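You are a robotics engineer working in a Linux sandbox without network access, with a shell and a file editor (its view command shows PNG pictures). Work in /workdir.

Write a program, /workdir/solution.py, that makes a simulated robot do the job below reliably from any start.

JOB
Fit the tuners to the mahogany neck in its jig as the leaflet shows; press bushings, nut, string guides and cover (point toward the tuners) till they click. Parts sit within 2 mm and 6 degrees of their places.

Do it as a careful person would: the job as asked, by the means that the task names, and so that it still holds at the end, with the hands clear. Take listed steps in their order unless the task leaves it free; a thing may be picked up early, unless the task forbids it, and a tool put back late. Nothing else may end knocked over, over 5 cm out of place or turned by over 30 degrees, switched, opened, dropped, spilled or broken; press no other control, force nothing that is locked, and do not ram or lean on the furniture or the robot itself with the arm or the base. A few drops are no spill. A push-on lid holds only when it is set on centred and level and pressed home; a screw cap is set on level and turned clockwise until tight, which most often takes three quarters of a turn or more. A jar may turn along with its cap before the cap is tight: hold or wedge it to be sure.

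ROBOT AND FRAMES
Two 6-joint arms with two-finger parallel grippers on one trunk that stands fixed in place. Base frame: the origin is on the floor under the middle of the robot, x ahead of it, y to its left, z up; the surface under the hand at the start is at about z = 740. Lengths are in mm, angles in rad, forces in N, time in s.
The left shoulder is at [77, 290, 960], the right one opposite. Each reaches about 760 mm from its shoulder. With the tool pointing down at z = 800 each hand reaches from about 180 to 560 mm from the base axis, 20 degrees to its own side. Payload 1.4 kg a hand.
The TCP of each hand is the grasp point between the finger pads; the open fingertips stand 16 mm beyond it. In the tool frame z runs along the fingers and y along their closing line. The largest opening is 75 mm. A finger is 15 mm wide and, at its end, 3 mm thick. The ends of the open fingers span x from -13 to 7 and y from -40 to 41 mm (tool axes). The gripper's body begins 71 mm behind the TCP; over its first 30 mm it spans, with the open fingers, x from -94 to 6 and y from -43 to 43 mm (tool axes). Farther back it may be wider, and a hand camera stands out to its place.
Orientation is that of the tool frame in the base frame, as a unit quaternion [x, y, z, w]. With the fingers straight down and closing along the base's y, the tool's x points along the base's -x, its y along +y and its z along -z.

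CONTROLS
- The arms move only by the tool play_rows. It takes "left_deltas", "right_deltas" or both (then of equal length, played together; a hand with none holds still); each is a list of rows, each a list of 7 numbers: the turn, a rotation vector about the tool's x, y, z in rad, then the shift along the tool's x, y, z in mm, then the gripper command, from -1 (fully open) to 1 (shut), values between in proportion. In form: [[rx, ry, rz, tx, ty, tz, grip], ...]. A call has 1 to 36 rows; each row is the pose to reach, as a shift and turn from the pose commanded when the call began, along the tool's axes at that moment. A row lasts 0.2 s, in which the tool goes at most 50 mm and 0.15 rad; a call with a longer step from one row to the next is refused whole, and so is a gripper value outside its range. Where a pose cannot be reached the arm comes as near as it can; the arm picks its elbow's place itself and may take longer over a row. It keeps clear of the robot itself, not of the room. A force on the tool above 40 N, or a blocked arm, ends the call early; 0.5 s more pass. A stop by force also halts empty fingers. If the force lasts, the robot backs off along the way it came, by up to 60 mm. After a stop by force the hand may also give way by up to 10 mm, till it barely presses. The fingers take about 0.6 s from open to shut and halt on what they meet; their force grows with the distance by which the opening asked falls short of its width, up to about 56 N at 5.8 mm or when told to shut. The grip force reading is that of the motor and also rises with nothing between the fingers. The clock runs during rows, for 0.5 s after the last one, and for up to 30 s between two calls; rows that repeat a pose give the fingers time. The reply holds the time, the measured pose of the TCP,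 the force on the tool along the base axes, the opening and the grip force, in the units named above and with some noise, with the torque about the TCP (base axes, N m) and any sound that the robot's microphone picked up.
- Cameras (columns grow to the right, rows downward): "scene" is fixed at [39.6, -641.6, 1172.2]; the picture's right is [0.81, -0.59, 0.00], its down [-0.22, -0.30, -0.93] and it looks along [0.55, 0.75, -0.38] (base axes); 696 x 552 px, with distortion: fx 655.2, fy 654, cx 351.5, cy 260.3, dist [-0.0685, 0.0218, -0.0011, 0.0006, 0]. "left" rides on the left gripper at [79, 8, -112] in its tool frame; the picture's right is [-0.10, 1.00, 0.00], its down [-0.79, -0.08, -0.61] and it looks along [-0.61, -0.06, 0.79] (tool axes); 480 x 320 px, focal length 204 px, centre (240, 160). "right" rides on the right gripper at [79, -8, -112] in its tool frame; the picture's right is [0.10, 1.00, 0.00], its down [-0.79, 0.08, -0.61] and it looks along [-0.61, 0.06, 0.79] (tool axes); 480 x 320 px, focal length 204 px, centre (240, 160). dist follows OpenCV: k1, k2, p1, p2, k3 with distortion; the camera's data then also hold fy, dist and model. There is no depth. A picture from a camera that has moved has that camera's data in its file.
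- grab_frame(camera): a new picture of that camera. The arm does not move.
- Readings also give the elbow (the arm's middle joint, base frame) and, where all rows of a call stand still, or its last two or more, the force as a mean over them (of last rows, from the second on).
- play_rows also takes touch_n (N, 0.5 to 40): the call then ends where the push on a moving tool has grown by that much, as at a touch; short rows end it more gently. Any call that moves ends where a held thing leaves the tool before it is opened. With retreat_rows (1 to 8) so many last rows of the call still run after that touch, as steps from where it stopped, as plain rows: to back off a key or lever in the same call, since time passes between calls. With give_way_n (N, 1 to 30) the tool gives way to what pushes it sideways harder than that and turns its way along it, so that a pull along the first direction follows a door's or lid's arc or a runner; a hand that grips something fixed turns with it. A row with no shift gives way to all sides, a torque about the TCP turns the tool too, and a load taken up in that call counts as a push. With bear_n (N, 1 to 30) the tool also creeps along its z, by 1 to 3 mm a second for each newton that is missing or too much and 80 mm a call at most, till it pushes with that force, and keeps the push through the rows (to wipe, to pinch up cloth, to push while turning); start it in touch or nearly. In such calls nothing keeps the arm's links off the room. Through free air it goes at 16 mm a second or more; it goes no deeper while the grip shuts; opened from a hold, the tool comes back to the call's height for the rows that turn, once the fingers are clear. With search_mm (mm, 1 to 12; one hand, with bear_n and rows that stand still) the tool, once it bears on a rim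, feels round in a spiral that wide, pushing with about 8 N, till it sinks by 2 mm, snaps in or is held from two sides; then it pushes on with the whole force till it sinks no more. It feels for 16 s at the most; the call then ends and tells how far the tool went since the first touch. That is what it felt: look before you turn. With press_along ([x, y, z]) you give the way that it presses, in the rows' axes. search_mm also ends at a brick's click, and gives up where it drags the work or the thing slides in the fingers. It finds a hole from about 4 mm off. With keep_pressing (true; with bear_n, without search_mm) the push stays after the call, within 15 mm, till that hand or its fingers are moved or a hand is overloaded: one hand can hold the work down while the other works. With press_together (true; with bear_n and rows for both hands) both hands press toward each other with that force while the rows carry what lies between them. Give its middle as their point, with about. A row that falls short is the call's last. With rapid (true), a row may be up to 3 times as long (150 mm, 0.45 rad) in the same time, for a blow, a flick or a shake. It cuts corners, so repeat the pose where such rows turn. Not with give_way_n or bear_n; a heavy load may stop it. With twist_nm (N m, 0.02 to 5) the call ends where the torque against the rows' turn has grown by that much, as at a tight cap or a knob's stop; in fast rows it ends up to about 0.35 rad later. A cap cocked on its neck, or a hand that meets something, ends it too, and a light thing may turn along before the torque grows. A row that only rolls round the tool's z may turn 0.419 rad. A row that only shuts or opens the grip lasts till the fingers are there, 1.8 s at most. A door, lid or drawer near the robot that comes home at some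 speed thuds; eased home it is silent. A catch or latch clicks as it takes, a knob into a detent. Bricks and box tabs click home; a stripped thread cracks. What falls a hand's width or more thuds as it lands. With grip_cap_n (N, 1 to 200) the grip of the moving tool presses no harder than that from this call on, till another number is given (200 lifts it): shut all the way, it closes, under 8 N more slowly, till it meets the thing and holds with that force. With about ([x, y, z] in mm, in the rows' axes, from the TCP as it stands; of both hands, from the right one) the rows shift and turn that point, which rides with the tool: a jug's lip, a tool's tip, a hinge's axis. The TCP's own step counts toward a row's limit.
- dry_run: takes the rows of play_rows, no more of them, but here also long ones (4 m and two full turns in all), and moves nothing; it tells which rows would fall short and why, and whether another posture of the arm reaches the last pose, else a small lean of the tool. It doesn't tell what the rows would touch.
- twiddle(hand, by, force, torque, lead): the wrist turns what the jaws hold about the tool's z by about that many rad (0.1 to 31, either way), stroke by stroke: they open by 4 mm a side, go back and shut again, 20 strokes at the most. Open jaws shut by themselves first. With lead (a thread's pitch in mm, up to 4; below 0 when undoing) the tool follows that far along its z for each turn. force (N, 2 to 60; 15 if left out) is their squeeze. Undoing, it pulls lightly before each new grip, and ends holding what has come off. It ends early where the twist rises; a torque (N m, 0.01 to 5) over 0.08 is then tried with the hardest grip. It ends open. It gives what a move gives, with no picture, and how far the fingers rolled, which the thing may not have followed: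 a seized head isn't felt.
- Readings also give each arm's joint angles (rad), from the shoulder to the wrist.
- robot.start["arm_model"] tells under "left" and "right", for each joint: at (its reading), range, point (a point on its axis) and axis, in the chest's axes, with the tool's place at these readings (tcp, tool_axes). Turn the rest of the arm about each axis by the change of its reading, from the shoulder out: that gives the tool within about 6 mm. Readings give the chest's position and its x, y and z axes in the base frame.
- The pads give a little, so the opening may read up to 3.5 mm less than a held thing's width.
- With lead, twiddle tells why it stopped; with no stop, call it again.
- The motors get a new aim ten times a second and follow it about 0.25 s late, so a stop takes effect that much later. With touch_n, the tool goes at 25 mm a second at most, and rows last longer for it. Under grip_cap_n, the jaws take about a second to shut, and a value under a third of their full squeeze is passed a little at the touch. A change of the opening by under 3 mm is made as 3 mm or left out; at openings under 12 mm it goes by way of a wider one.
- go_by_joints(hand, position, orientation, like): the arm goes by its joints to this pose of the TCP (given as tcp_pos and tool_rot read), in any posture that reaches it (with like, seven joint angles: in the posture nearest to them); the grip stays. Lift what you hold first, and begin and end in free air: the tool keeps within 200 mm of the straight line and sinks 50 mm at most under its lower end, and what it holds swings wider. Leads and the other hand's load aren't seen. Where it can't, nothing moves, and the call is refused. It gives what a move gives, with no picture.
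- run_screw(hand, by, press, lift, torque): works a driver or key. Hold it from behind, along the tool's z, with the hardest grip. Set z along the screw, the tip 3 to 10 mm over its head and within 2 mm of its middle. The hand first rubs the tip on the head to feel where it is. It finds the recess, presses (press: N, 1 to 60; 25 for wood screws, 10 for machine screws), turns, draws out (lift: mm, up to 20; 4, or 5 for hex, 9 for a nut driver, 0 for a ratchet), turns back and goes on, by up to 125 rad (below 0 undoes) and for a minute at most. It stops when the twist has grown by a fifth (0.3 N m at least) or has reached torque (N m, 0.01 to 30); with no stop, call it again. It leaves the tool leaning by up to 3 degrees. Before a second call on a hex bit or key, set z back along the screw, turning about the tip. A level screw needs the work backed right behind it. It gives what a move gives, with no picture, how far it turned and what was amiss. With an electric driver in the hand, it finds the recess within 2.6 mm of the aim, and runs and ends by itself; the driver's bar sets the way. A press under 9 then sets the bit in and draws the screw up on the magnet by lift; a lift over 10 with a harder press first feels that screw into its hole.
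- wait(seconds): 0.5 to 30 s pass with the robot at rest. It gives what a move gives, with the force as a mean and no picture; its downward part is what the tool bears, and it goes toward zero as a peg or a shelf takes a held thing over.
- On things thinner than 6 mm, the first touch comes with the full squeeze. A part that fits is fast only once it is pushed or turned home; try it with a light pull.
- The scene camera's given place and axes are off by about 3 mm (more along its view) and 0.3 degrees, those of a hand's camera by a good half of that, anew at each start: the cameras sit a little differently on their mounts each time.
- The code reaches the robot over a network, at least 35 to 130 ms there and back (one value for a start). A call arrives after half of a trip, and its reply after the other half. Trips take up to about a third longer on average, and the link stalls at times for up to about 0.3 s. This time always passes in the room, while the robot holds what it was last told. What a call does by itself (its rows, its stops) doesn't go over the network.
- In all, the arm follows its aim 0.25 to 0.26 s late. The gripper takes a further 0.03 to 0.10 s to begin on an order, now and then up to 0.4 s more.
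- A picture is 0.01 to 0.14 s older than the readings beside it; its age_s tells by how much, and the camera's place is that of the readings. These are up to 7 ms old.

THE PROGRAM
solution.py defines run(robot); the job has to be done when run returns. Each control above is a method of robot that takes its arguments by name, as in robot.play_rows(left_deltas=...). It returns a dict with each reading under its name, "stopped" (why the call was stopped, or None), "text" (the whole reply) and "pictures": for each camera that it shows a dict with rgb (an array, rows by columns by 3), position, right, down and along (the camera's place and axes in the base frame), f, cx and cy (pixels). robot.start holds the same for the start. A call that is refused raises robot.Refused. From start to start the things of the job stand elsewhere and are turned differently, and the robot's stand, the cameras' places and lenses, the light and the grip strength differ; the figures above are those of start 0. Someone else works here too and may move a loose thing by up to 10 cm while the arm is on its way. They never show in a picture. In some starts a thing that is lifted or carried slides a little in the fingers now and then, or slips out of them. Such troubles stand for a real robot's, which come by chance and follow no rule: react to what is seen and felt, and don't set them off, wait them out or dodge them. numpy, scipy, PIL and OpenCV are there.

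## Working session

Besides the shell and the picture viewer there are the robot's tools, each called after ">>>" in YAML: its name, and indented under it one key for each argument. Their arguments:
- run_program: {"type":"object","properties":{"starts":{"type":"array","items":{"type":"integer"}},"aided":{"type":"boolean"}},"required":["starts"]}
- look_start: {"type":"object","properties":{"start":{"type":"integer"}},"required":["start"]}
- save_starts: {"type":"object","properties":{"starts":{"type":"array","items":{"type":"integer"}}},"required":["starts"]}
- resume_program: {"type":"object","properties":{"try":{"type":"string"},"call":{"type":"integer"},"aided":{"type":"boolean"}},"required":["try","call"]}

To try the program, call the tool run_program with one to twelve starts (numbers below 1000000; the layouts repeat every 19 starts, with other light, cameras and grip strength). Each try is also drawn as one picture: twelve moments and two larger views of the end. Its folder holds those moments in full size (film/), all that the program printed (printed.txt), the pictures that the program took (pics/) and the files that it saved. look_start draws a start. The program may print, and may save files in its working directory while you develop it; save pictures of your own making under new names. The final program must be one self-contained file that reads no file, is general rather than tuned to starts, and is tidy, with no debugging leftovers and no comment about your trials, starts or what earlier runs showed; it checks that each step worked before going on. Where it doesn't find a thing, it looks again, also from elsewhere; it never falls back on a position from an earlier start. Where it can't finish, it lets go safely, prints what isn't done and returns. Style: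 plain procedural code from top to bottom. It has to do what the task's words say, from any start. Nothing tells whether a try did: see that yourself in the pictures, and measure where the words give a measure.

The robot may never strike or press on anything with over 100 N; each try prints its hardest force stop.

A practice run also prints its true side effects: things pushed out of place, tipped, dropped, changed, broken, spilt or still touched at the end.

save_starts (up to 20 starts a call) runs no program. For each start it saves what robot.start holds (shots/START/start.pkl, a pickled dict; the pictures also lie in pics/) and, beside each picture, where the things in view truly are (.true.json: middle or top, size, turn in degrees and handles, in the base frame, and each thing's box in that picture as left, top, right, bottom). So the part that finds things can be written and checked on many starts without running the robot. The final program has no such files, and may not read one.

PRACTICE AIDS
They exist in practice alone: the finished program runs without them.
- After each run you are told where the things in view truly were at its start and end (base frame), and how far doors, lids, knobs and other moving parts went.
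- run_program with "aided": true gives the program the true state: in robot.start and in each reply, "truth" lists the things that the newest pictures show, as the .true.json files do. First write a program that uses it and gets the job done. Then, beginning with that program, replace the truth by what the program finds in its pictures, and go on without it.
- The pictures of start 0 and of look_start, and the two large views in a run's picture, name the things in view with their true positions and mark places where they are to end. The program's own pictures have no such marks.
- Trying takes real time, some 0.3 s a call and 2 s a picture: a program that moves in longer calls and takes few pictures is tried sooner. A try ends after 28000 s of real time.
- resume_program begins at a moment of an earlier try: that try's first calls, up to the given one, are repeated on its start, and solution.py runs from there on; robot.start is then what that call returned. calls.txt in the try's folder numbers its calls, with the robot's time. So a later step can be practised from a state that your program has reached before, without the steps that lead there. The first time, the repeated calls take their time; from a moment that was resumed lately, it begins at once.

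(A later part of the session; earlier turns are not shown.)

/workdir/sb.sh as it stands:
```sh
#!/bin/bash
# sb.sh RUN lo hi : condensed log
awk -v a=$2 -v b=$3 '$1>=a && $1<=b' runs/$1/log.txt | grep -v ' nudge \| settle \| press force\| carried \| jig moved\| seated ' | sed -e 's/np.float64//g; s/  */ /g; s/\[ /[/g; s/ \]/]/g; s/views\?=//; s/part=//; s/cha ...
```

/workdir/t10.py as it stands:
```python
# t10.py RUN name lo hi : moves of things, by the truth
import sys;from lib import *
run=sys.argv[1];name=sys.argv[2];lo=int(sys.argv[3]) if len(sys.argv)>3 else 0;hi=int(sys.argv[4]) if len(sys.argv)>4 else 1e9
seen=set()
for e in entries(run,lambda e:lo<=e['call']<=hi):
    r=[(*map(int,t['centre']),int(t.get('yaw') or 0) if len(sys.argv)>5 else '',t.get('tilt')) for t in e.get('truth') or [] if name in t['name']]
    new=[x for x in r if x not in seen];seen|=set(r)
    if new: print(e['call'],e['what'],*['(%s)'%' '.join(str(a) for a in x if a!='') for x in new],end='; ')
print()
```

>>> run_program:
  starts: [2,11,17,0,1,4,5,7,12]
  aided: true

```text
start 2: the program ran to its end; ended at 3790 s after 2967 calls; force stops 0; side effects: none; picture: runs/064_start2/film.png
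truly, at the start (base frame, mm): mahogany neck middle [483.0, 54.0, 777.0], turned -89.0 degrees; bass side tuner middle [189.0, -406.0, 761.0], turned 96.0 degrees; bass side tuner middle [268.0, -287.0, 767.0], turned -23.0 degrees; bass side tuner middle [509.0, -311.0, 758.0], turned -26.0 degrees; treble side tuner middle [252.0, -386.0, 767.0], turned -178.0 degrees; treble side tuner middle [345.0, -394.0, 767.0], turned 90.0 degrees; treble side tuner middle [463.0, -431.0, 767.0], turned -159.0 degrees; tuner bushing middle [246.0, 16.0, 744.0], turned -74.0 degrees; tuner bushing middle [247.0, -118.0, 744.0], turned 151.0 degrees; tuner bushing middle [229.0, 106.0, 753.0], turned 141.0 degrees; tuner bushing middle [182.0, -117.0, 746.0], turned 107.0 degrees; tuner bushing middle [212.0, -167.0, 753.0], turned -90.0 degrees; tuner bushing middle [179.0, -181.0, 744.0], turned -90.0 degrees; bone nut middle [214.0, 244.0, 751.0], turned 86.0 degrees; truss rod cover middle [176.0, 192.0, 746.0], turned -119.0 degrees; string guide middle [243.0, 180.0, 744.0], turned 127.0 degrees
truly, at the end (base frame, mm): mahogany neck middle [343.0, 71.0, 783.0], turned -90.0 degrees; bass side tuner middle [378.0, -130.0, 777.0], turned -90.0 degrees; bass side tuner middle [378.0, -170.0, 777.0], turned -90.0 degrees; tuner bushing middle [364.0, -126.0, 783.0], turned -133.0 degrees; string guide middle [362.0, -96.0, 786.0], turned -49.0 degrees; tuner board middle [345.0, -355.0, 744.0], turned -90.0 degrees
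a tuner: the far tuner isn't in the fingers as it should be
a tuner: the far tuner isn't where it was
bushing 2: the bushing isn't in the fingers as it should be
the nut: the nut isn't in the fingers as it should be
the nut: the nut won't go into its slot
the cover: the cover isn't where it was put
the cover: the cover isn't in the fingers as it should be
string guide 1: the guide isn't in the fingers as it should be
All parts are fitted.
2967 2140s

start 11: the program ran to its end; ended at 3140 s after 2748 calls; force stops 0; side effects: none; picture: runs/064_start11/film.png
truly, at the start (base frame, mm): mahogany neck middle [663.0, 280.0, 777.0], turned -91.0 degrees; bass side tuner middle [455.0, -77.0, 768.0], turned -142.0 degrees; bass side tuner middle [699.0, -176.0, 762.0], turned -53.0 degrees; bass side tuner middle [690.0, -73.0, 762.0], turned 129.0 degrees; treble side tuner middle [394.0, -169.0, 762.0], turned 158.0 degrees; treble side tuner middle [602.0, -187.0, 767.0], turned 72.0 degrees; treble side tuner middle [495.0, -251.0, 762.0], turned -173.0 degrees; tuner bushing middle [443.0, 77.0, 747.0], turned 66.0 degrees; tuner bushing middle [413.0, 179.0, 753.0], turned -90.0 degrees; tuner bushing middle [431.0, -17.0, 753.0], turned -40.0 degrees; tuner bushing middle [421.0, 298.0, 753.0], turned 178.0 degrees; tuner bushing middle [379.0, -5.0, 744.0], turned 31.0 degrees; tuner bushing middle [380.0, 63.0, 744.0], turned -142.0 degrees; bone nut middle [463.0, 392.0, 742.0], turned 126.0 degrees; truss rod cover middle [396.0, 352.0, 754.0], turned 79.0 degrees; string guide middle [451.0, 226.0, 748.0], turned -22.0 degrees
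truly, at the end (base frame, mm): mahogany neck middle [543.0, 271.0, 783.0], turned -90.0 degrees; bass side tuner middle [579.0, 31.0, 777.0], turned -90.0 degrees; bass side tuner middle [578.0, -9.0, 777.0], turned -90.0 degrees; bass side tuner middle [579.0, 71.0, 777.0], turned -90.0 degrees; treble side tuner middle [507.0, -9.0, 777.0], turned 90.0 degrees; treble side tuner middle [507.0, 31.0, 777.0], turned 89.0 degrees; treble side tuner middle [507.0, 70.0, 777.0], turned 90.0 degrees; tuner bushing middle [564.0, 34.0, 793.0], turned 106.0 degrees; tuner bushing middle [522.0, -6.0, 783.0], turned -149.0 degrees; tuner bushing middle [564.0, -6.0, 783.0], turned -104.0 degrees; bone nut middle [463.0, 392.0, 742.0], turned 126.0 degrees; truss rod cover middle [396.0, 352.0, 754.0], turned 78.0 degrees; string guide middle [451.0, 226.0, 748.0], turned -22.0 degrees; string guide middle [392.0, 308.0, 753.0], turned 125.0 degrees; fittings board middle [414.0, 222.0, 748.0], turned -90.0 degrees; neck jig middle [542.0, 272.0, 755.0], turned -90.0 degrees
a tuner: the far tuner won't go into its place
the neck: the neck doesn't lie true
bushing 1: the bushing isn't in the fingers as it should be
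bushing 1: the bushing doesn't sit in its place
bushing 3: the bushing doesn't sit in its place
bushing 3: the bushing doesn't sit in its place
bushing 3: the bushing doesn't sit in its place
bushing 3: no loose bushing is in sight
bushing 3: no loose bushing is in sight
bushing 3: no loose bushing is in sight
bushing 3: no loose bushing is in sight
bushing 3: the bushing doesn't sit in its place
bushing 3: the bushing isn't where it was
bushing 3: the bushing isn't where it was put
bushing 3: the bushing doesn't sit in its place
bushing 3: the bushing isn't where it was
bushing 3: no loose bushing is in sight
bushing 3: no loose bushing is in sight
Not done: bushing 3, bushing 4, bushing 5, bushing 6, the nut, the cover, string guide 1, string guide 2, the last check of the neck
2748 1822s

start 17: the program ran to its end; ended at 2261 s after 1834 calls; force stops 0; side effects: none; picture: runs/064_start17/film.png
truly, at the start (base frame, mm): mahogany neck middle [559.0, 180.0, 777.0], turned -91.0 degrees; bass side tuner middle [374.0, -231.0, 767.0], turned -157.0 degrees; bass side tuner middle [472.0, -278.0, 767.0], turned 7.0 degrees; bass side tuner middle [614.0, -215.0, 758.0], turned -48.0 degrees; treble side tuner middle [327.0, -366.0, 753.0], turned 75.0 degrees; treble side tuner middle [417.0, -313.0, 767.0], turned -178.0 degrees; treble side tuner middle [591.0, -283.0, 762.0], turned -45.0 degrees; tuner bushing middle [296.0, 135.0, 753.0], turned -125.0 degrees; tuner bushing middle [346.0, 216.0, 744.0], turned -10.0 degrees; tuner bushing middle [327.0, 12.0, 753.0], turned -87.0 degrees; tuner bushing middle [321.0, 76.0, 753.0], turned -39.0 degrees; tuner bushing middle [293.0, -150.0, 744.0], turned 24.0 degrees; tuner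 bushing middle [301.0, -41.0, 753.0], turned 164.0 degrees; bone nut middle [281.0, 372.0, 749.0], turned 180.0 degrees; truss rod cover middle [294.0, 225.0, 754.0], turned -87.0 degrees; string guide middle [351.0, 105.0, 748.0], turned -4.0 degrees
truly, at the end (base frame, mm): mahogany neck middle [442.0, 172.0, 783.0], turned -90.0 degrees; bass side tuner middle [478.0, -109.0, 777.0], turned -90.0 degrees; bass side tuner middle [478.0, -29.0, 777.0], turned -90.0 degrees; treble side tuner middle [407.0, -29.0, 777.0], turned 90.0 degrees; treble side tuner middle [407.0, -109.0, 777.0], turned 90.0 degrees; treble side tuner middle [407.0, -69.0, 777.0], turned 90.0 degrees; tuner bushing middle [463.0, -26.0, 783.0], turned -57.0 degrees; tuner bushing middle [421.0, -106.0, 783.0], turned -126.0 degrees; bone nut middle [442.0, 38.0, 795.0], turned 90.0 degrees; truss rod cover middle [442.0, 7.0, 783.0], turned -89.0 degrees; string guide middle [423.0, 4.0, 786.0], turned -34.0 degrees; string guide middle [461.0, 4.0, 786.0], turned 163.0 degrees; tuner board middle [445.0, -255.0, 744.0], turned -90.0 degrees; neck jig middle [442.0, 172.0, 755.0], turned -90.0 degrees; fittings board middle [313.0, 120.0, 748.0], turned -90.0 degrees
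a tuner: the near tuner isn't in the fingers as it should be
bushing 4: the bushing isn't in the fingers as it should be
string guide 1: the guide isn't where it was put
All parts are fitted.
1834 1337s

start 0: the program ran to its end; ended at 2046 s after 1632 calls; force stops 0; side effects: none; picture: runs/064_start0/film.png
truly, at the start (base frame, mm): mahogany neck middle [605.0, 210.0, 777.0], turned -89.0 degrees; bass side tuner middle [390.0, -178.0, 767.0], turned -9.0 degrees; bass side tuner middle [501.0, -172.0, 767.0], turned 24.0 degrees; bass side tuner middle [565.0, -140.0, 767.0], turned -104.0 degrees; treble side tuner middle [362.0, -264.0, 767.0], turned -27.0 degrees; treble side tuner middle [474.0, -252.0, 767.0], turned -153.0 degrees; treble side tuner middle [578.0, -270.0, 767.0], turned 39.0 degrees; tuner bushing middle [352.0, 190.0, 753.0], turned 86.0 degrees; tuner bushing middle [398.0, 351.0, 744.0], turned 168.0 degrees; tuner bushing middle [396.0, -75.0, 744.0], turned -90.0 degrees; tuner bushing middle [382.0, 43.0, 753.0], turned 158.0 degrees; tuner bushing middle [392.0, 246.0, 746.0], turned 94.0 degrees; tuner bushing middle [375.0, -12.0, 753.0], turned -56.0 degrees; bone nut middle [395.0, 410.0, 742.0], turned 178.0 degrees; truss rod cover middle [332.0, 259.0, 751.0], turned 0.0 degrees; string guide middle [317.0, 328.0, 744.0], turned 25.0 degrees
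truly, at the end (base frame, mm): mahogany neck middle [494.0, 222.0, 783.0], turned -90.0 degrees; bass side tuner middle [529.0, 21.0, 777.0], turned -90.0 degrees; bass side tuner middle [529.0, -19.0, 777.0], turned -90.0 degrees; bass side tuner middle [529.0, -59.0, 777.0], turned -90.0 degrees; treble side tuner middle [457.0, -19.0, 777.0], turned 90.0 degrees; treble side tuner middle [457.0, -59.0, 777.0], turned 90.0 degrees; treble side tuner middle [457.0, 21.0, 778.0], turned 90.0 degrees; tuner bushing middle [472.0, -15.0, 783.0], turned -6.0 degrees; tuner bushing middle [472.0, 25.0, 783.0], turned 125.0 degrees; tuner bushing middle [514.0, -56.0, 783.0], turned -58.0 degrees; tuner bushing middle [514.0, -16.0, 783.0], turned 100.0 degrees; tuner bushing middle [514.0, 24.0, 783.0], turned 44.0 degrees; tuner bushing middle [472.0, -55.0, 783.0], turned -7.0 degrees; bone nut middle [493.0, 88.0, 795.0], turned 90.0 degrees; truss rod cover middle [493.0, 58.0, 783.0], turned -90.0 degrees; string guide middle [474.0, 55.0, 786.0], turned -152.0 degrees
the neck: the neck doesn't lie true
string guide 1: the guide won't go into its place
All parts are fitted.
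1632 1216s

start 1: the program ran to its end; ended at 2283 s after 1726 calls; force stops 0; side effects: none; picture: runs/064_start1/film.png
truly, at the start (base frame, mm): mahogany neck middle [514.0, 267.0, 777.0], turned -91.0 degrees; bass side tuner middle [305.0, -125.0, 767.0], turned 19.0 degrees; bass side tuner middle [382.0, -88.0, 767.0], turned 70.0 degrees; bass side tuner middle [533.0, -101.0, 762.0], turned 49.0 degrees; treble side tuner middle [459.0, -200.0, 767.0], turned -65.0 degrees; treble side tuner middle [378.0, -192.0, 767.0], turned 12.0 degrees; treble side tuner middle [534.0, -204.0, 762.0], turned 5.0 degrees; tuner bushing middle [255.0, 89.0, 753.0], turned 132.0 degrees; tuner bushing middle [295.0, -43.0, 744.0], turned 28.0 degrees; tuner bushing middle [281.0, 132.0, 753.0], turned -18.0 degrees; tuner bushing middle [294.0, 42.0, 744.0], turned 96.0 degrees; tuner bushing middle [233.0, -40.0, 746.0], turned -175.0 degrees; tuner bushing middle [228.0, 54.0, 744.0], turned -21.0 degrees; bone nut middle [225.0, 462.0, 742.0], turned -177.0 degrees; truss rod cover middle [294.0, 335.0, 749.0], turned -134.0 degrees; string guide middle [292.0, 424.0, 744.0], turned -128.0 degrees
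truly, at the end (base frame, mm): mahogany neck middle [392.0, 270.0, 783.0], turned -90.0 degrees; bass side tuner middle [428.0, 70.0, 777.0], turned -90.0 degrees; bass side tuner middle [428.0, -10.0, 777.0], turned -90.0 degrees; bass side tuner middle [428.0, 30.0, 777.0], turned -90.0 degrees; treble side tuner middle [357.0, 30.0, 777.0], turned 90.0 degrees; treble side tuner middle [357.0, -10.0, 777.0], turned 90.0 degrees; treble side tuner middle [357.0, 70.0, 777.0], turned 90.0 degrees; bone nut middle [393.0, 137.0, 795.0], turned 90.0 degrees; truss rod cover middle [393.0, 106.0, 783.0], turned -90.0 degrees; neck jig middle [392.0, 271.0, 755.0], turned -90.0 degrees; fittings board middle [262.0, 220.0, 748.0], turned -90.0 degrees; neck cradle middle [514.0, 267.0, 752.0], turned -91.0 degrees; tuner board middle [394.0, -150.0, 744.0], turned -92.0 degrees
string guide 1: the guide isn't where it was
All parts are fitted.
1726 1305s

start 4: the program ran to its end; ended at 3048 s after 2265 calls; force stops 1, the hardest at 40 N; side effects: none; picture: runs/064_start4/film.png
truly, at the start (base frame, mm): mahogany neck middle [518.0, 201.0, 777.0], turned -90.0 degrees; bass side tuner middle [261.0, -185.0, 767.0], turned 167.0 degrees; bass side tuner middle [395.0, -168.0, 767.0], turned -90.0 degrees; bass side tuner middle [550.0, -160.0, 761.0], turned -28.0 degrees; treble side tuner middle [261.0, -253.0, 767.0], turned 96.0 degrees; treble side tuner middle [375.0, -264.0, 767.0], turned 123.0 degrees; treble side tuner middle [477.0, -246.0, 767.0], turned -152.0 degrees; tuner bushing middle [253.0, 60.0, 753.0], turned -34.0 degrees; tuner bushing middle [277.0, 152.0, 753.0], turned -5.0 degrees; tuner bushing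 middle [298.0, -15.0, 744.0], turned -144.0 degrees; tuner bushing middle [296.0, 78.0, 744.0], turned 52.0 degrees; tuner bushing middle [297.0, 17.0, 744.0], turned -128.0 degrees; tuner bushing middle [286.0, -98.0, 744.0], turned 4.0 degrees; bone nut middle [278.0, 410.0, 751.0], turned 0.0 degrees; truss rod cover middle [231.0, 302.0, 754.0], turned -44.0 degrees; string guide middle [206.0, 207.0, 744.0], turned -19.0 degrees
truly, at the end (base frame, mm): mahogany neck middle [341.0, 67.0, 771.0], turned -94.0 degrees; bass side tuner middle [478.0, 52.0, 777.0], turned -85.0 degrees; bass side tuner middle [484.0, -28.0, 777.0], turned -85.0 degrees; bass side tuner middle [481.0, 12.0, 777.0], turned -85.0 degrees; treble side tuner middle [407.0, 46.0, 777.0], turned 95.0 degrees; treble side tuner middle [414.0, -34.0, 777.0], turned 95.0 degrees; treble side tuner middle [291.0, -178.0, 768.0], turned 117.0 degrees; tuner bushing middle [347.0, -131.0, 772.0], turned -139.0 degrees; tuner bushing middle [305.0, -128.0, 772.0], turned -173.0 degrees; tuner bushing middle [302.0, -168.0, 773.0], turned -125.0 degrees; tuner bushing middle [299.0, -208.0, 773.0], turned 73.0 degrees; truss rod cover middle [329.0, -97.0, 772.0], turned -93.0 degrees; string guide middle [206.0, 207.0, 744.0], turned -19.0 degrees; string guide middle [347.0, -101.0, 777.0], turned -45.0 degrees; neck jig middle [426.0, 249.0, 755.0], turned -85.0 degrees; fittings board middle [253.0, 180.0, 748.0], turned -90.0 degrees
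string guide 1: the guide doesn't sit in its place
string guide 1: the guide isn't where it was
string guide 1: the guide isn't where it was put
string guide 1: no arm gets at the guide
string guide 1: the guide isn't where it was
string guide 1: the guide isn't where it was put
string guide 1: the guide isn't where it was
string guide 1: the guide isn't in the fingers as it should be
string guide 1: the left hand was stopped
string guide 1: the left hand didn't get to its place
string guide 1: the right hand didn't get to its place
string guide 1: the guide isn't in the fingers as it should be
string guide 1: the guide isn't where it was
string guide 1: the guide isn't where it was
Not done: string guide 1, string guide 2, the last check of the neck
2265 1836s

start 5: the program ran to its end; ended at 2637 s after 1897 calls; force stops 0; side effects: none; picture: runs/064_start5/film.png
truly, at the start (base frame, mm): mahogany neck middle [598.0, 125.0, 777.0], turned -90.0 degrees; bass side tuner middle [379.0, -340.0, 767.0], turned -179.0 degrees; bass side tuner middle [477.0, -267.0, 767.0], turned -116.0 degrees; bass side tuner middle [558.0, -246.0, 767.0], turned 8.0 degrees; treble side tuner middle [343.0, -409.0, 762.0], turned 176.0 degrees; treble side tuner middle [491.0, -372.0, 767.0], turned 31.0 degrees; treble side tuner middle [578.0, -386.0, 769.0], turned 67.0 degrees; tuner bushing middle [282.0, -96.0, 746.0], turned -90.0 degrees; tuner bushing middle [300.0, 159.0, 753.0], turned 141.0 degrees; tuner bushing middle [279.0, -59.0, 744.0], turned -32.0 degrees; tuner bushing middle [342.0, 37.0, 746.0], turned 65.0 degrees; tuner bushing middle [344.0, 1.0, 744.0], turned -32.0 degrees; tuner bushing middle [319.0, 69.0, 753.0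], turned -87.0 degrees; bone nut middle [282.0, 307.0, 749.0], turned -180.0 degrees; truss rod cover middle [287.0, 244.0, 754.0], turned -177.0 degrees; string guide middle [314.0, 210.0, 753.0], turned -86.0 degrees
truly, at the end (base frame, mm): mahogany neck middle [443.0, 122.0, 783.0], turned -90.0 degrees; bass side tuner middle [478.0, -79.0, 777.0], turned -90.0 degrees; bass side tuner middle [478.0, -159.0, 777.0], turned -90.0 degrees; bass side tuner middle [478.0, -119.0, 777.0], turned -90.0 degrees; treble side tuner middle [407.0, -119.0, 777.0], turned 90.0 degrees; treble side tuner middle [407.0, -159.0, 777.0], turned 90.0 degrees; treble side tuner middle [407.0, -79.0, 777.0], turned 90.0 degrees; tuner bushing middle [422.0, -115.0, 783.0], turned 59.0 degrees; tuner bushing middle [422.0, -75.0, 783.0], turned 33.0 degrees; tuner bushing middle [422.0, -155.0, 783.0], turned 114.0 degrees; tuner bushing middle [464.0, -115.0, 783.0], turned 44.0 degrees; tuner bushing middle [464.0, -75.0, 783.0], turned -116.0 degrees; bone nut middle [443.0, -12.0, 795.0], turned -90.0 degrees; truss rod cover middle [443.0, -42.0, 783.0], turned -90.0 degrees; string guide middle [424.0, -45.0, 786.0], turned -167.0 degrees; string guide middle [462.0, -45.0, 786.0], turned 121.0 degrees
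a tuner: the near tuner isn't in the fingers as it should be
bushing 1: the bushing has slid in the fingers
the cover: the cover won't go into its place
string guide 1: the guide isn't where it was put
All parts are fitted.
1897 1623s

start 7: the program ran to its end; ended at 2028 s after 1535 calls; force stops 0; side effects: none; picture: runs/064_start7/film.png
truly, at the start (base frame, mm): mahogany neck middle [552.0, 97.0, 777.0], turned -90.0 degrees; bass side tuner middle [429.0, -355.0, 767.0], turned 26.0 degrees; bass side tuner middle [445.0, -268.0, 767.0], turned -90.0 degrees; bass side tuner middle [587.0, -279.0, 767.0], turned -86.0 degrees; treble side tuner middle [341.0, -383.0, 763.0], turned -34.0 degrees; treble side tuner middle [600.0, -367.0, 761.0], turned -96.0 degrees; treble side tuner middle [523.0, -359.0, 767.0], turned -94.0 degrees; tuner bushing middle [321.0, 22.0, 753.0], turned -73.0 degrees; tuner bushing middle [348.0, 276.0, 744.0], turned -100.0 degrees; tuner bushing middle [333.0, 200.0, 746.0], turned 96.0 degrees; tuner bushing middle [306.0, 104.0, 753.0], turned -16.0 degrees; tuner bushing middle [292.0, -30.0, 753.0], turned -2.0 degrees; tuner bushing middle [342.0, -45.0, 744.0], turned -114.0 degrees; bone nut middle [327.0, 342.0, 742.0], turned -102.0 degrees; truss rod cover middle [281.0, 219.0, 754.0], turned -108.0 degrees; string guide middle [280.0, 58.0, 753.0], turned 69.0 degrees
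truly, at the end (base frame, mm): mahogany neck middle [443.0, 121.0, 783.0], turned -90.0 degrees; bass side tuner middle [478.0, -80.0, 777.0], turned -90.0 degrees; bass side tuner middle [478.0, -160.0, 777.0], turned -90.0 degrees; bass side tuner middle [478.0, -120.0, 777.0], turned -90.0 degrees; treble side tuner middle [407.0, -119.0, 777.0], turned 90.0 degrees; treble side tuner middle [407.0, -79.0, 777.0], turned 90.0 degrees; treble side tuner middle [407.0, -160.0, 777.0], turned 90.0 degrees; tuner bushing middle [464.0, -116.0, 783.0], turned -120.0 degrees; tuner bushing middle [422.0, -76.0, 783.0], turned 60.0 degrees; tuner bushing middle [464.0, -76.0, 783.0], turned 178.0 degrees; tuner bushing middle [422.0, -116.0, 783.0], turned -89.0 degrees; tuner bushing middle [422.0, -156.0, 783.0], turned 56.0 degrees; tuner bushing middle [464.0, -156.0, 783.0], turned -28.0 degrees; truss rod cover middle [443.0, -43.0, 783.0], turned -90.0 degrees; string guide middle [462.0, -46.0, 786.0], turned -75.0 degrees; tuner board middle [445.0, -304.0, 744.0], turned -90.0 degrees
a tuner: the far tuner has slid in the fingers
the nut: the nut isn't where it was
All parts are fitted.
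1535 1220s

start 12: the program ran to its end; ended at 2875 s after 2318 calls; force stops 0; side effects: tn neck on the floor; tn cover on the floor; picture: runs/064_start12/film.png
truly, at the start (base frame, mm): mahogany neck middle [665.0, 224.0, 777.0], turned -90.0 degrees; bass side tuner middle [446.0, -208.0, 767.0], turned -90.0 degrees; bass side tuner middle [525.0, -192.0, 767.0], turned 110.0 degrees; bass side tuner middle [672.0, -152.0, 765.0], turned 37.0 degrees; treble side tuner middle [391.0, -263.0, 762.0], turned 78.0 degrees; treble side tuner middle [488.0, -277.0, 767.0], turned -41.0 degrees; treble side tuner middle [673.0, -221.0, 767.0], turned -41.0 degrees; tuner bushing middle [400.0, 191.0, 753.0], turned -18.0 degrees; tuner bushing middle [417.0, 253.0, 753.0], turned 31.0 degrees; tuner bushing middle [431.0, 2.0, 753.0], turned 59.0 degrees; tuner bushing middle [412.0, 31.0, 753.0], turned -90.0 degrees; tuner bushing middle [376.0, 153.0, 744.0], turned 12.0 degrees; tuner bushing middle [382.0, 241.0, 746.0], turned 76.0 degrees; bone nut middle [424.0, 404.0, 751.0], turned -8.0 degrees; truss rod cover middle [412.0, 339.0, 754.0], turned -90.0 degrees; string guide middle [444.0, 81.0, 744.0], turned -159.0 degrees
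truly, at the end (base frame, mm): bass side tuner middle [570.0, -19.0, 784.0], turned -89.0 degrees; bass side tuner middle [572.0, -59.0, 786.0], turned -89.0 degrees; bass side tuner middle [574.0, 21.0, 777.0], turned -89.0 degrees; treble side tuner middle [503.0, -20.0, 777.0], turned 90.0 degrees; treble side tuner middle [503.0, -60.0, 777.0], turned 91.0 degrees; treble side tuner middle [503.0, 20.0, 777.0], turned 91.0 degrees; tuner bushing middle [400.0, 191.0, 753.0], turned -18.0 degrees; tuner bushing middle [417.0, 253.0, 753.0], turned 31.0 degrees; tuner bushing middle [431.0, 2.0, 753.0], turned 59.0 degrees; tuner bushing middle [412.0, 31.0, 753.0], turned -90.0 degrees; tuner bushing middle [376.0, 153.0, 744.0], turned 12.0 degrees; tuner bushing middle [382.0, 241.0, 746.0], turned 76.0 degrees; bone nut middle [424.0, 404.0, 751.0], turned -8.0 degrees; string guide middle [444.0, 81.0, 744.0], turned -159.0 degrees; string guide middle [382.0, 361.0, 744.0], turned -85.0 degrees; fittings board middle [412.0, 170.0, 748.0], turned -90.0 degrees
a tuner: no loose far tuner is in sight
the neck: the neck isn't in the fingers as it should be
the neck: the neck isn't in the fingers as it should be
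the neck: the left arm was stopped on its way
the neck: the neck isn't in the fingers as it should be
the neck: the left arm was stopped on its way
the neck: the neck isn't in the fingers as it should be
the neck: the left arm was stopped on its way
the neck: the neck isn't to be found
the neck: the neck isn't to be found
the neck: the neck isn't to be found
the neck: the neck isn't to be found
the neck: the neck isn't to be found
the neck: the neck isn't to be found
the neck: the neck isn't to be found
Not done: the neck, bushing 1, bushing 2, bushing 3, bushing 4, bushing 5, bushing 6, the nut, the cover, string guide 1, string guide 2, the last check of the neck
2318 1828s
```

```bash
cd /workdir && cat src/j_neck.py src/i_job.py && grep -n "setback" runs/064_start12/log.txt | cut -c1-120
```

```text
# ---------------------------------------------------------------- the neck

NECK_WEIGHT, NECK_LEVEL, POST_TOP = 4.0, 770.3, 796.6
NECK_SEARCH = [(60, -330), (-60, -330), (-60, -170), (60, -170), (60, 0), (-60, 0), (-60, 200), (60, 200)]


def neck_grip(start, goal):
    """The left tool's pose on the neck; it leans toward the robot as far as the reach demands."""
    choices = np.array([(yaw, pitch, lean) for yaw in (-90, 90) for pitch in range(-20, 31, 5) for lean in range(0, 37, 3)]) * DEG
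    grips = np.array([pose(turn(-Y * lean) @ pointing_down(yaw, pitch), (0, NECK_BALANCE, 16 + 7 * lean)) for yaw, pitch, lean in choices])
    grips[:, 2, 3] += np.clip(TABLE + 4 - apply(start, NECK_BALANCE * Y[None])[0, 2], 0, 3)
    costs = 8 * choices[:, 2] ** 2 + 3 * (choices[:, 1] - 0.1) ** 2
    for frame, weight in ((start, 0.3), (shifted(start, 45 * Z), 0.3), (goal, 1), (shifted(goal, 45 * Z), 0.3)):
        costs += weight * (reach_cost("left", frame @ grips) + body_cost("left", frame @ grips, 70))
    if costs.min() == np.inf:
        raise Setback("the neck is out of reach")
    note("neckgrip", choice=choices[costs.argmin()] / DEG, cost=costs.min())
    return grips[costs.argmin()]


def neck_goal(lift=0.0):
    return S.body["jig"] @ pose(position=(0, POST_OFFSET, NECK_LEVEL + lift))


def neck_offsets(goal):
    """How far the neck's head, its middle and its heel are from where this pose has them."""
    points = np.outer([0, NECK_BALANCE, NECK_END], Y)
    return apply(S.body["neck"], points) - apply(goal, points)


def neck_is_down(across=1.3):
    """Whether the neck lies true; the margin kept for errors of measurement shrinks with each setback."""
    (head, middle, _), across = neck_offsets(neck_goal()), min(across + 0.2 * S.setbacks, 1.9)
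    return max(length(head[:2]), length(middle[:2])) < across and max(abs(head[2]), abs(middle[2])) < 1.5


def neck_is_on_posts():
    head = neck_offsets(neck_goal())[0]
    return length(head[:2]) < 4 and head[2] < POST_TOP - NECK_LEVEL - 3.5


def see_neck():
    """Measures where the neck lies, by views of its head, its middle and its heel; seeks it if it has moved."""
    known = S.body["neck"]
    for sought in (False, True):
        if sought:
            x, y = apply(known, NECK_BALANCE * Y[None])[0, :2]
            targets = [(np.clip(x + i, -110, 130), np.clip(y + j, -250, 480)) for i, j in NECK_SEARCH]
            find_neck(overview(np.array(targets), 250), (x, y, 765), (110, 110, 25), (0.07, 0.5, 0.5))
        disturb("neck", [0.003, 0.02, 0.005, 1.5, 1.5, 1], NECK_BALANCE * Y)
        disturb("jig", [0, 0, 0.001, 0.4, 0.4, 0], 240 * Y)
        views = overview(apply(S.body["neck"], np.outer([-45, 60, 250, 490], Y))[:, :2], 210)
        note("neck", views=views, off=list(neck_offsets(neck_goal())), neck=dg(S.body["neck"]), truth_=trf("mahog", 0))
        if sum(view.neck_matches for view in views) > 70 * len(views) > 0:
            return
    S.body["neck"] = known
    raise Setback("the neck isn't to be found")


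def see_carried_neck(hands, doubt=1.0):
    """Measures how the neck hangs in the left hand, whose arm flexes under the load."""
    arm, state, part = S.arm["left"], ARM_STATE["left"], BODY_STATE["neck"]
    S.body["neck"] = tool_pose("left") @ arm.held.frame
    S.spread[state, state][-6:, -6:] += np.diag(2 * doubt * REMAINDER) ** 2
    modes, carried = error_modes("left", arm.reading, arm.angles, arm.slack), np.eye(STATE_SIZE)
    modes[3:] += np.cross(modes[:3].T, S.body["neck"][:3, 3] - tool_pose("left")[:3, 3]).T
    carried[part], carried[part, state] = 0, modes
    S.spread = carried @ S.spread @ carried.T
    disturb("neck", [0.02, 0.015 * doubt, 0.002 * doubt, 0.4 * doubt, 2.5, 0.4 * doubt], NECK_BALANCE * Y)
    for hand in hands:
        look(hand)
    note("carried", views=[S.seen[hand] for hand in hands], off=list(neck_offsets(neck_goal())), roll=dg(S.body["neck"])[1] / DEG)
    arm.held.frame = inverse(tool_pose("left")) @ S.body["neck"]


def steer_neck(frame):
    held = S.arm["left"].held
    nudge("left", frame @ inverse(held.frame), (held.frame @ [0, 80, 0, 1])[:3], [170, 60, 200])


def grasp_neck():
    arm, grip = S.arm["left"], neck_grip(S.body["neck"], neck_goal())
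    tool = S.body["neck"] @ grip
    arm.grip = 1 - 70 / 37.5
    travel("left", shifted(tool, -45 * tool[:3, 2]))
    disturb("neck", [0.001, 0.005, 0.001, 1, 1, 0.3], NECK_BALANCE * Y)
    if look("left").neck_matches < 25:
        raise Setback("the neck isn't where it was")
    tool = S.body["neck"] @ grip
    glide("left", shifted(tool, -12 * tool[:3, 2]), 8)
    settle("left", tool, 1.5, 2, 4, np.zeros(3), pace=5)
    miss = miss_of("left", tool, np.zeros(3))
    if length(miss) > 6:
        raise Setback("the fingers don't get down beside the neck")
    set_fingers("left", 0)
    note("shut", miss=twist_between(tool, tool_pose("left")), width=arm.width)
    arm.held = Record(kind="neck", frame=inverse(tool_pose("left")) @ S.body["neck"], width=48)
    check_grip("left")
    see_carried_neck(["left"], 3)
    bear("left", NECK_WEIGHT)
    see_carried_neck(["left"], 2)


def release_neck(frame):
    """Lets the neck down the last bit to this pose, and takes the hand off it."""
    steer_neck(shifted(frame, -Z))
    S.body["neck"] = frame
    bear("left", 0.0)
    S.arm["left"].held = None
    set_fingers("left", 66)
    tool = tool_pose("left")
    glide("left", shifted(tool, -45 * tool[:3, 2]), 8)


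def carry_neck(frame, pace):
    if glide("left", frame @ inverse(S.arm["left"].held.frame), pace)["stopped"]:
        raise Setback("the neck met something on its way")
    see_carried_neck(["left"], 2)


def carry_neck_over(frame):
    """Lifts the neck clear of the posts, levels it and brings it over this pose."""
    middle, goal = (apply(each, NECK_BALANCE * Y[None])[0] for each in (S.body["neck"], frame))
    carry_neck(shifted(S.body["neck"], max(POST_TOP + 4 - middle[2], 8) * Z), 6)
    carry_neck(shifted(frame, np.r_[0.85 * (middle - goal)[:2], POST_TOP + 20 - goal[2]]), 8)
    carry_neck(shifted(frame, (POST_TOP + 18 - goal[2]) * Z), 10)


def put_neck_down():
    """Lets go of the neck where it is safe: on the posts if it is on them, or else on its cradle."""
    see_carried_neck(["left"], 2)
    frame = neck_goal() if neck_is_on_posts() else S.cradle
    if frame is S.cradle:
        carry_neck_over(frame)
    for lift in (10, 3, 3):
        steer_neck(shifted(frame, lift * Z))
        see_carried_neck(["left"])
    release_neck(frame)


def lower_neck():
    """Steers the carried neck, watched by the right camera, over the posts and down on them."""
    clear, waited = POST_TOP - NECK_LEVEL, 0
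    travel("right", viewpoint("right", neck_goal(clear + 10)[:3, 3], 200, steepness=17 * DEG)[0], np.inf)
    for _ in range(90):
        see_carried_neck(HANDS)
        head, middle, heel = neck_offsets(neck_goal())
        astray = max(length(head[:2]), abs(middle[0]) / 1.4) - 0.07 * waited
        if neck_is_on_posts():
            lift = max(head[2] - 9, 3)
            if head[2] < 5.5 and heel[2] < 6 and astray < 0.6:
                return
        elif astray < (0.9 if head[2] > clear + 1.5 else 1.6) and head[2] < clear + 7 and middle[2] > clear - 1.5:
            lift, waited = clear - 7, -1
        else:
            lift = clear + 4
        waited += lift in (3, clear + 4) or waited < 0
        steer_neck(neck_goal(lift))
    raise Setback("the neck won't go down over the posts")


def mount_neck():
    """Puts the neck on the tuners' posts, or sets it straight if it is on them."""
    see_neck()
    if S.setbacks and not neck_is_on_posts():
        if abs(neck_offsets(neck_goal())[0, 0]) < 95:
            grasp_neck()
            put_neck_down()
            see_neck()
        seat_tuners()
    if not neck_is_down():
        grasp_neck()
        if not neck_is_on_posts():
            carry_neck_over(neck_goal())
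        lower_neck()
        release_neck(neck_goal())
        see_neck()
    if not neck_is_down():
        raise Setback("the neck doesn't lie true")
    note_neck_in_place()


# ---------------------------------------------------------------- the tuners

POCKET_FLOOR, POCKET_DEPTH, POST_OFFSET = 759.7, 5.3, 1.8
TUNER_LIMITS = (2.4, -2.0, 2.0, 4.5 * DEG)


def tuner_place(x, y):
    return "far tuner" if x > 0 else "near tuner", S.body["jig"] @ pose(turn(Z * np.pi * (x < 0)), (x, y + POST_OFFSET, POCKET_FLOOR))


def part_at(kind, goal):
    """The part of this kind that is fitted at a goal, or None."""
    return next((part for part in S.parts if part.fitted and part.kind == kind and length(part.frame[:3, 3] - goal[:3, 3]) < 12), None)


def seat_tuner(x, y):
    part = found_in_place(*tuner_place(x, y), POCKET_DEPTH)
    if part is None:
        hand = fetch(*tuner_place(x, y))
        hold_over(hand, tuner_place(x, y)[1][None], POCKET_DEPTH + 7)
        goal = tuner_place(x, y)[1]
        lower_into(hand, goal, POCKET_DEPTH, 0)
        bring(hand, goal, 1.5, 0.7, 1)
        part = let_go(hand)
        disturb("jig", [0, 0, 0.0005, 0.2, 0.2, 0], 240 * Y)
    confirm(part, tuner_place(x, y)[1], POCKET_DEPTH, *TUNER_LIMITS)


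def seat_tuners():
    """Fills the nest, the far row first, and then looks whether all six tuners are still in place."""
    for x, y in sorted(POSTS, key=lambda post: -post[0]):
        if not part_at(*tuner_place(x, y)):
            accomplish("a tuner", seat_tuner, x, y)
            checkpoint("a tuner")
    map_obstacles()
    views = close_views(S.body["jig"][:3, 3] + 775 * Z, 50, 3)
    for x, y in POSTS:
        part = part_at(*tuner_place(x, y))
        seen = refit(part.kind, views, part.frame, np.diag([0.02, 0.02, 0.05, 1, 1, 0.5]), star([0, 0, 0, 1.5, 1.5, 0]))
        note("seated", part=seen, off=twist_between(tuner_place(x, y)[1], seen.frame))
        part.fitted = is_there(seen) and sits_well(seen.frame, tuner_place(x, y)[1], False, *TUNER_LIMITS)
        part.frame, part.lodged = seen.frame, is_there(seen) and not part.fitted
    if not all(part_at(*tuner_place(x, y)) for x, y in POSTS):
        raise Setback("a tuner has left its place")
281:447 setback trouble=no loose far tuner is in sight
669:1521 setback trouble=the neck isn't in the fingers as it should be
689:1611 setback trouble=the neck isn't in the fingers as it should be
691:1616 setback trouble=the left arm was stopped on its way
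711:1700 setback trouble=the neck isn't in the fingers as it should be
713:1705 setback trouble=the left arm was stopped on its way
724:1790 setback trouble=the neck isn't in the fingers as it should be
727:1804 setback trouble=the left arm was stopped on its way
731:1877 setback trouble=the neck isn't to be found
735:1950 setback trouble=the neck isn't to be found
739:2022 setback trouble=the neck isn't to be found
743:2096 setback trouble=the neck isn't to be found
747:2169 setback trouble=the neck isn't to be found
751:2242 setback trouble=the neck isn't to be found
755:2316 setback trouble=the neck isn't to be found
```

View /workdir/runs/064_start12/film.png

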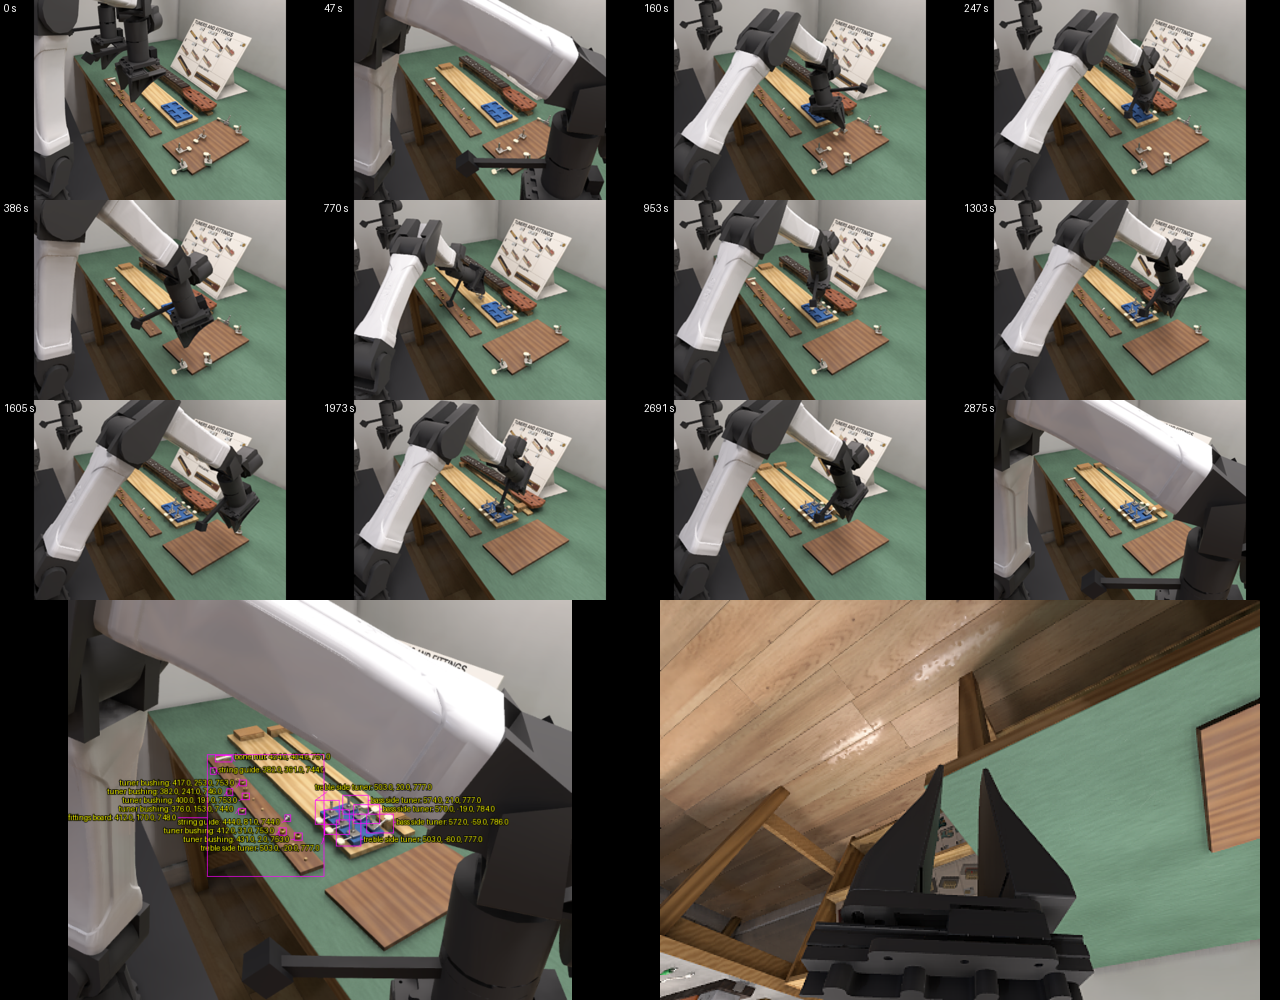

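```bash
cd /workdir && ./sb.sh 064_start12 1470 1810 230; python t10.py 064_start12 mahog 1400 1900; grep -n "def check_grip" -A14 src/h_handle.py; grep -h "neckgrip" -A3 runs/06[04]_*/log.txt | grep "neckgrip\|shut" | cut -c1-160
```

```text
1476 measure m251/73,m255/48 <near tuner [-18.7 41.1 759.6] t1 c0.85 e0.51> off=[-0.9 -0.8 0.4 0.6 -0.7 -0.1]
1476 checkpoint name=a tuner
1486 checkpoint name=the tuners
1508 neck m126/64,m171/100,m212/169,m198/172 off=[118.8 2.5 -6.],[122. 2.5 -5.9],[125.5 2.5 -5.7] neck=[0. 0.4 -0.5 120.2 4.4 764.3] truth_=[([665.0, 224.0, 777.0], 0, [764.0, 791.0])]
1508 neckgrip choice=[90. 5. 30.] cost=2.94
1515 shut miss=[0. -0.4 -0.2 1.1 0.2 1.4] width=45.40
1521 >> play_rows stopped in row 3 (left hand): the held thing left the tool; the commanded pose is now the measured one
1521 lost width=0.00 at=[139.6 258.6 875.1]
1521 setback the neck isn't in the fingers as it should be
1552 neck m85/5,m82/6,m60/11,m42/2 off=[111.8 1.6 12.1],[115. 1.5 14.7],[118.5 1.5 17.6] neck=[0.6 5.9 -0.5 113.3 3.3 782.4] truth_=[([692.0, 221.0, 777.0], 0, [764.0, 791.0])]
1589 neck m170/153,m200/184 off=[162.2 0.6 -5.6],[148.2 0.2 -5.7],[132.4 -0.3 -5.9] neck=[-0.1 0.7 3.3 163.6 2.4 764.7] truth_=[([692.0, 221.0, 777.0], 0, [764.0, 791.0])]
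1600 neckgrip choice=[90. 0. 33.] cost=3.93
1607 shut miss=[-0.4 -0.1 0. 0.3 -0.6 0.7] width=44.40
1611 >> play_rows stopped in row 1 (left hand): the held thing left the tool; the commanded pose is now the measured one
1611 lost width=24.60 at=[161.4 256.5 798.3]
1611 setback the neck isn't in the fingers as it should be
1616 >> play_rows stopped in row 10 (left hand): the held thing left the tool; the commanded pose is now the measured one
1616 setback the left arm was stopped on its way
1637 neck m14/1,m15/4 off=[165.5 2.7 -4.8],[149.1 2.1 -2.8],[130.4 1.5 -0.6] neck=[0.4 2.4 3.7 165.4 4.6 765.5] truth_=[([646.0, 126.0, 773.0], 7, [738.0, 807.0])]
1685 neck m179/56,m202/61,m201/144,m156/156 off=[59.9 -92.2 1.7],[105.3 -96.6 -11.4],[156.9 -101.6 -26.4] neck=[-2.3 7. -10.4 59.5 -89.9 772.] truth_=[([646.0, 126.0, 773.0], 7, [738.0, 807.0])]
1685 neckgrip choice=[90. 5. 33.] cost=3.94
1695 shut miss=[-0. -0.1 0.1 1.4 -0.1 0.8] width=44.80
1700 >> play_rows stopped in row 4 (left hand): the held thing left the tool; the commanded pose is now the measured one
1700 lost width=24.60 at=[116.4 161. 805.9]
1700 setback the neck isn't in the fingers as it should be
1705 >> play_rows stopped in row 6 (left hand): the held thing left the tool; the commanded pose is now the measured one
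1705 setback the left arm was stopped on its way
1737 neck m61/1,m86/0,m14/3,m9/9 off=[63.9 -90. -0.8],[107.9 -94.1 -12.5],[158. -98.9 -25.9] neck=[-1.9 8.7 -10.2 63.3 -88.2 769.5] truth_=[([593.0, 118.0, 787.0], 17, [736.0, 839.0])]
1783 neck m225/48,m223/29,m205/137,m159/111 off=[-18. -92.7 26.1],[52.3 -103.7 3.1],[132.2 -116.2 -23.1] neck=[-2.7 17.8 -16.7 -18.6 -90.9 796.4] truth_=[([593.0, 118.0, 787.0], 17, [736.0, 839.0])]
1783 neckgrip choice=[-90. 10. 36.] cost=4.04
1790 shut miss=[-0.7 -2.7 0.3 12.9 -3.6 8.7] width=29.60
1790 lost width=29.60 at=[70.7 149.8 801.5]
1790 setback the neck isn't in the fingers as it should be
1795 >> play_rows heard: thud, thud
1804 >> play_rows heard: thud, thud, thud | stopped in row 5 (left hand): the held thing left the tool; the commanded pose is now the measured one
1804 setback the left arm was stopped on its way
1407 shut (665 224 777 0); 1515 shut (666 224 778 1); 1518 carried (667 224 778 1); 1520 carried (659 224 798 5); 1521 lost (692 221 777 0); 1607 shut (692 221 778 1); 1610 carried (700 221 778 26); 1611 lost (718 223 781 49); 1616 setback (645 126 773 4); 1627 jig (646 126 773 7); 1695 shut (647 125 773 8); 1698 carried (648 125 773 8); 1700 lost (665 123 788 53); 1705 setback (599 117 793 36); 1717 jig (593 118 787 17); 1790 shut (611 114 794 52); 1804 setback (-175 731 91 149); 1814 jig (-194 719 13 180); 
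408 neckgrip choice=[-90.  15.   6.] cost=0.37
504 neckgrip choice=[90.  5.  9.] cost=0.44
516 neckgrip choice=[90.  5. 24.] cost=2.09
618 neckgrip choice=[90.  5.  3.] cost=0.08
556 neckgrip choice=[90.  5.  6.] cost=0.12
419 neckgrip choice=[90.  5. 18.] cost=1.24
509 neckgrip choice=[90.  5.  6.] cost=0.12
874 neckgrip choice=[-90.  10.  30.] cost=3.01
981 neckgrip choice=[90.  5. 12.] cost=0.59
1508 neckgrip choice=[90.  5. 30.] cost=2.94
1600 neckgrip choice=[90.  0. 33.] cost=3.93
1685 neckgrip choice=[90.  5. 33.] cost=3.94
1783 neckgrip choice=[-90.  10.  36.] cost=4.04
636 neckgrip choice=[90.  0.  9.] cost=0.45
520 neckgrip choice=[-90.  15.   9.] cost=0.38
427 neckgrip choice=[90.  5.  6.] cost=0.13
488 neckgrip choice=[ 90. -10.  15.] cost=1.25
522 neckgrip choice=[ 90. -10.   9.] cost=0.65
```

```bash
cd /workdir && for r in 064_start12 064_start11 060_start6 064_start0; do echo $r; grep -h "neckgrip\|carried" runs/$r/log.txt | awk '{ if ($2=="neckgrip") print; else printf "%s:%s ", $1, $NF }' | sed 's/roll=//g' | cut -c1-900; echo; done; python t10.py 064_start11 mahog 860 1100 | cut -c1-900; grep -n "NECK" src/c_bench.py | head -20; grep -n "def reach_cost" -A22 src/*.py | cut -d- -f3- 
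```

```text
064_start12
1508 neckgrip choice=[90.  5. 30.] cost=2.94
1516:1.45 1518:1.97 1520:5.22 1600 neckgrip choice=[90.  0. 33.] cost=3.93
1608:1.70 1610:2.46 1685 neckgrip choice=[90.  5. 33.] cost=3.94
1696:8.23 1698:8.34 1699:8.51 1783 neckgrip choice=[-90.  10.  36.] cost=4.04

064_start11
874 neckgrip choice=[-90.  10.  30.] cost=3.01
882:0.72 884:0.46 886:2.80 888:-0.05 890:0.44 894:0.26 897:-0.24 900:-0.33 903:-0.23 906:-0.01 909:0.00 912:-0.02 915:0.46 918:0.86 921:0.83 924:0.75 981 neckgrip choice=[90.  5. 12.] cost=0.59
989:0.71 991:0.66 995:-0.12 998:0.33 1001:0.78 

060_start6
516 neckgrip choice=[90.  5. 24.] cost=2.09
524:0.71 526:0.97 528:3.57 530:-0.40 532:0.31 536:-0.20 539:-0.81 542:-0.38 545:0.30 548:0.96 551:0.44 554:0.51 557:0.14 560:0.08 618 neckgrip choice=[90.  5.  3.] cost=0.08
628:0.45 630:1.21 634:1.20 637:1.46 640:1.44 

064_start0
419 neckgrip choice=[90.  5. 18.] cost=1.24
427:-0.09 429:-0.24 431:1.59 433:0.00 435:0.63 439:0.33 442:0.58 445:-0.29 448:-0.16 451:0.01 454:0.22 457:0.65 460:0.43 463:0.36 

874 neck (663 280 777 0); 881 shut (663 280 778 0); 886 carried (653 280 798 3); 888 carried (646 279 828 1); 890 carried (541 268 825 1); 897 carried (544 269 820 0); 900 carried (544 270 814 0); 903 carried (544 273 814 0); 906 carried (544 273 813 0); 912 carried (544 272 813 0); 915 carried (543 272 801 1); 918 carried (541 272 791 1); 921 carried (543 272 785 1); 950 neck (545 271 783 0); 988 shut (546 271 784 0); 998 carried (544 271 784 1); 1001 carried (542 271 784 2); 1027 neck (542 271 783 0); 
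18:HEAD_TOP, FINGERBOARD_TOP, NECK_BALANCE, NECK_END = 14.0, 26.0, 255.0, 545.2
52:    return 21.5 + (y - NUT_EDGE) * 6 / (NECK_END - NUT_EDGE)
66:        (1, NUT_EDGE), (1, NECK_END), (-1, NECK_END), (-1, NUT_EDGE))], 7, False))
src/e_motion.py:21:def reach_cost(hand, tools):
    """How awkward these tool poses are for the arm; infinite where it can't take them."""
    angles = joint_angles(hand, shifted(tools, S.origin))
    offsets = S.state[ARM_STATE[hand]][:6]
    room = np.minimum(angles - offsets - LOWER, UPPER - angles + offsets).min(-1)
    stretch = 5 * np.maximum(1.55 - angles[..., 2], 0) ** 2 + 60 * np.maximum(0.65 - angles[..., 2], 0)
    return np.where((room > 0.06) & (angles[..., 2] > 0.45), stretch + 12 * np.maximum(0.3 - room, 0) ** 2, np.inf)


def body_cost(hand, tools, openings=25.0, margin=0.0):
    """A penalty for poses that, by the arm's readings, bring the gripper near the shelf in front of the robot's shoulders."""
    centres = GRIPPER_BALLS[:, :3] + np.reshape(openings, (-1, 1, 1)) * GRIPPER_BALLS[:, 4:] * Y
    points = apply(shifted(tools, S.origin), np.concatenate([centres, centres * [1, -1, 1]], 1))
    near = points[..., 0].min(-1) < TRUNK[1, 0] + 80
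    if near.any():
        probe = pose(pointing_down(), tools[near][:, :3, 3].mean(0))
        points = points + (reading_for(hand, probe) - shifted(probe, S.origin))[:3] @ [0, 0, -70, 1]
    beyond = abs(points - TRUNK[0]) - TRUNK[1]
    room = (length(np.maximum(beyond, 0)) + np.minimum(beyond.max(-1), 0) - np.tile(GRIPPER_BALLS[:, 3], 2)).min(-1) - margin
    return np.where(room > 0, (np.maximum(17 - room, 0) / 6) ** 2, np.inf)


def with_lag(hand, reading, angles, lag):
```

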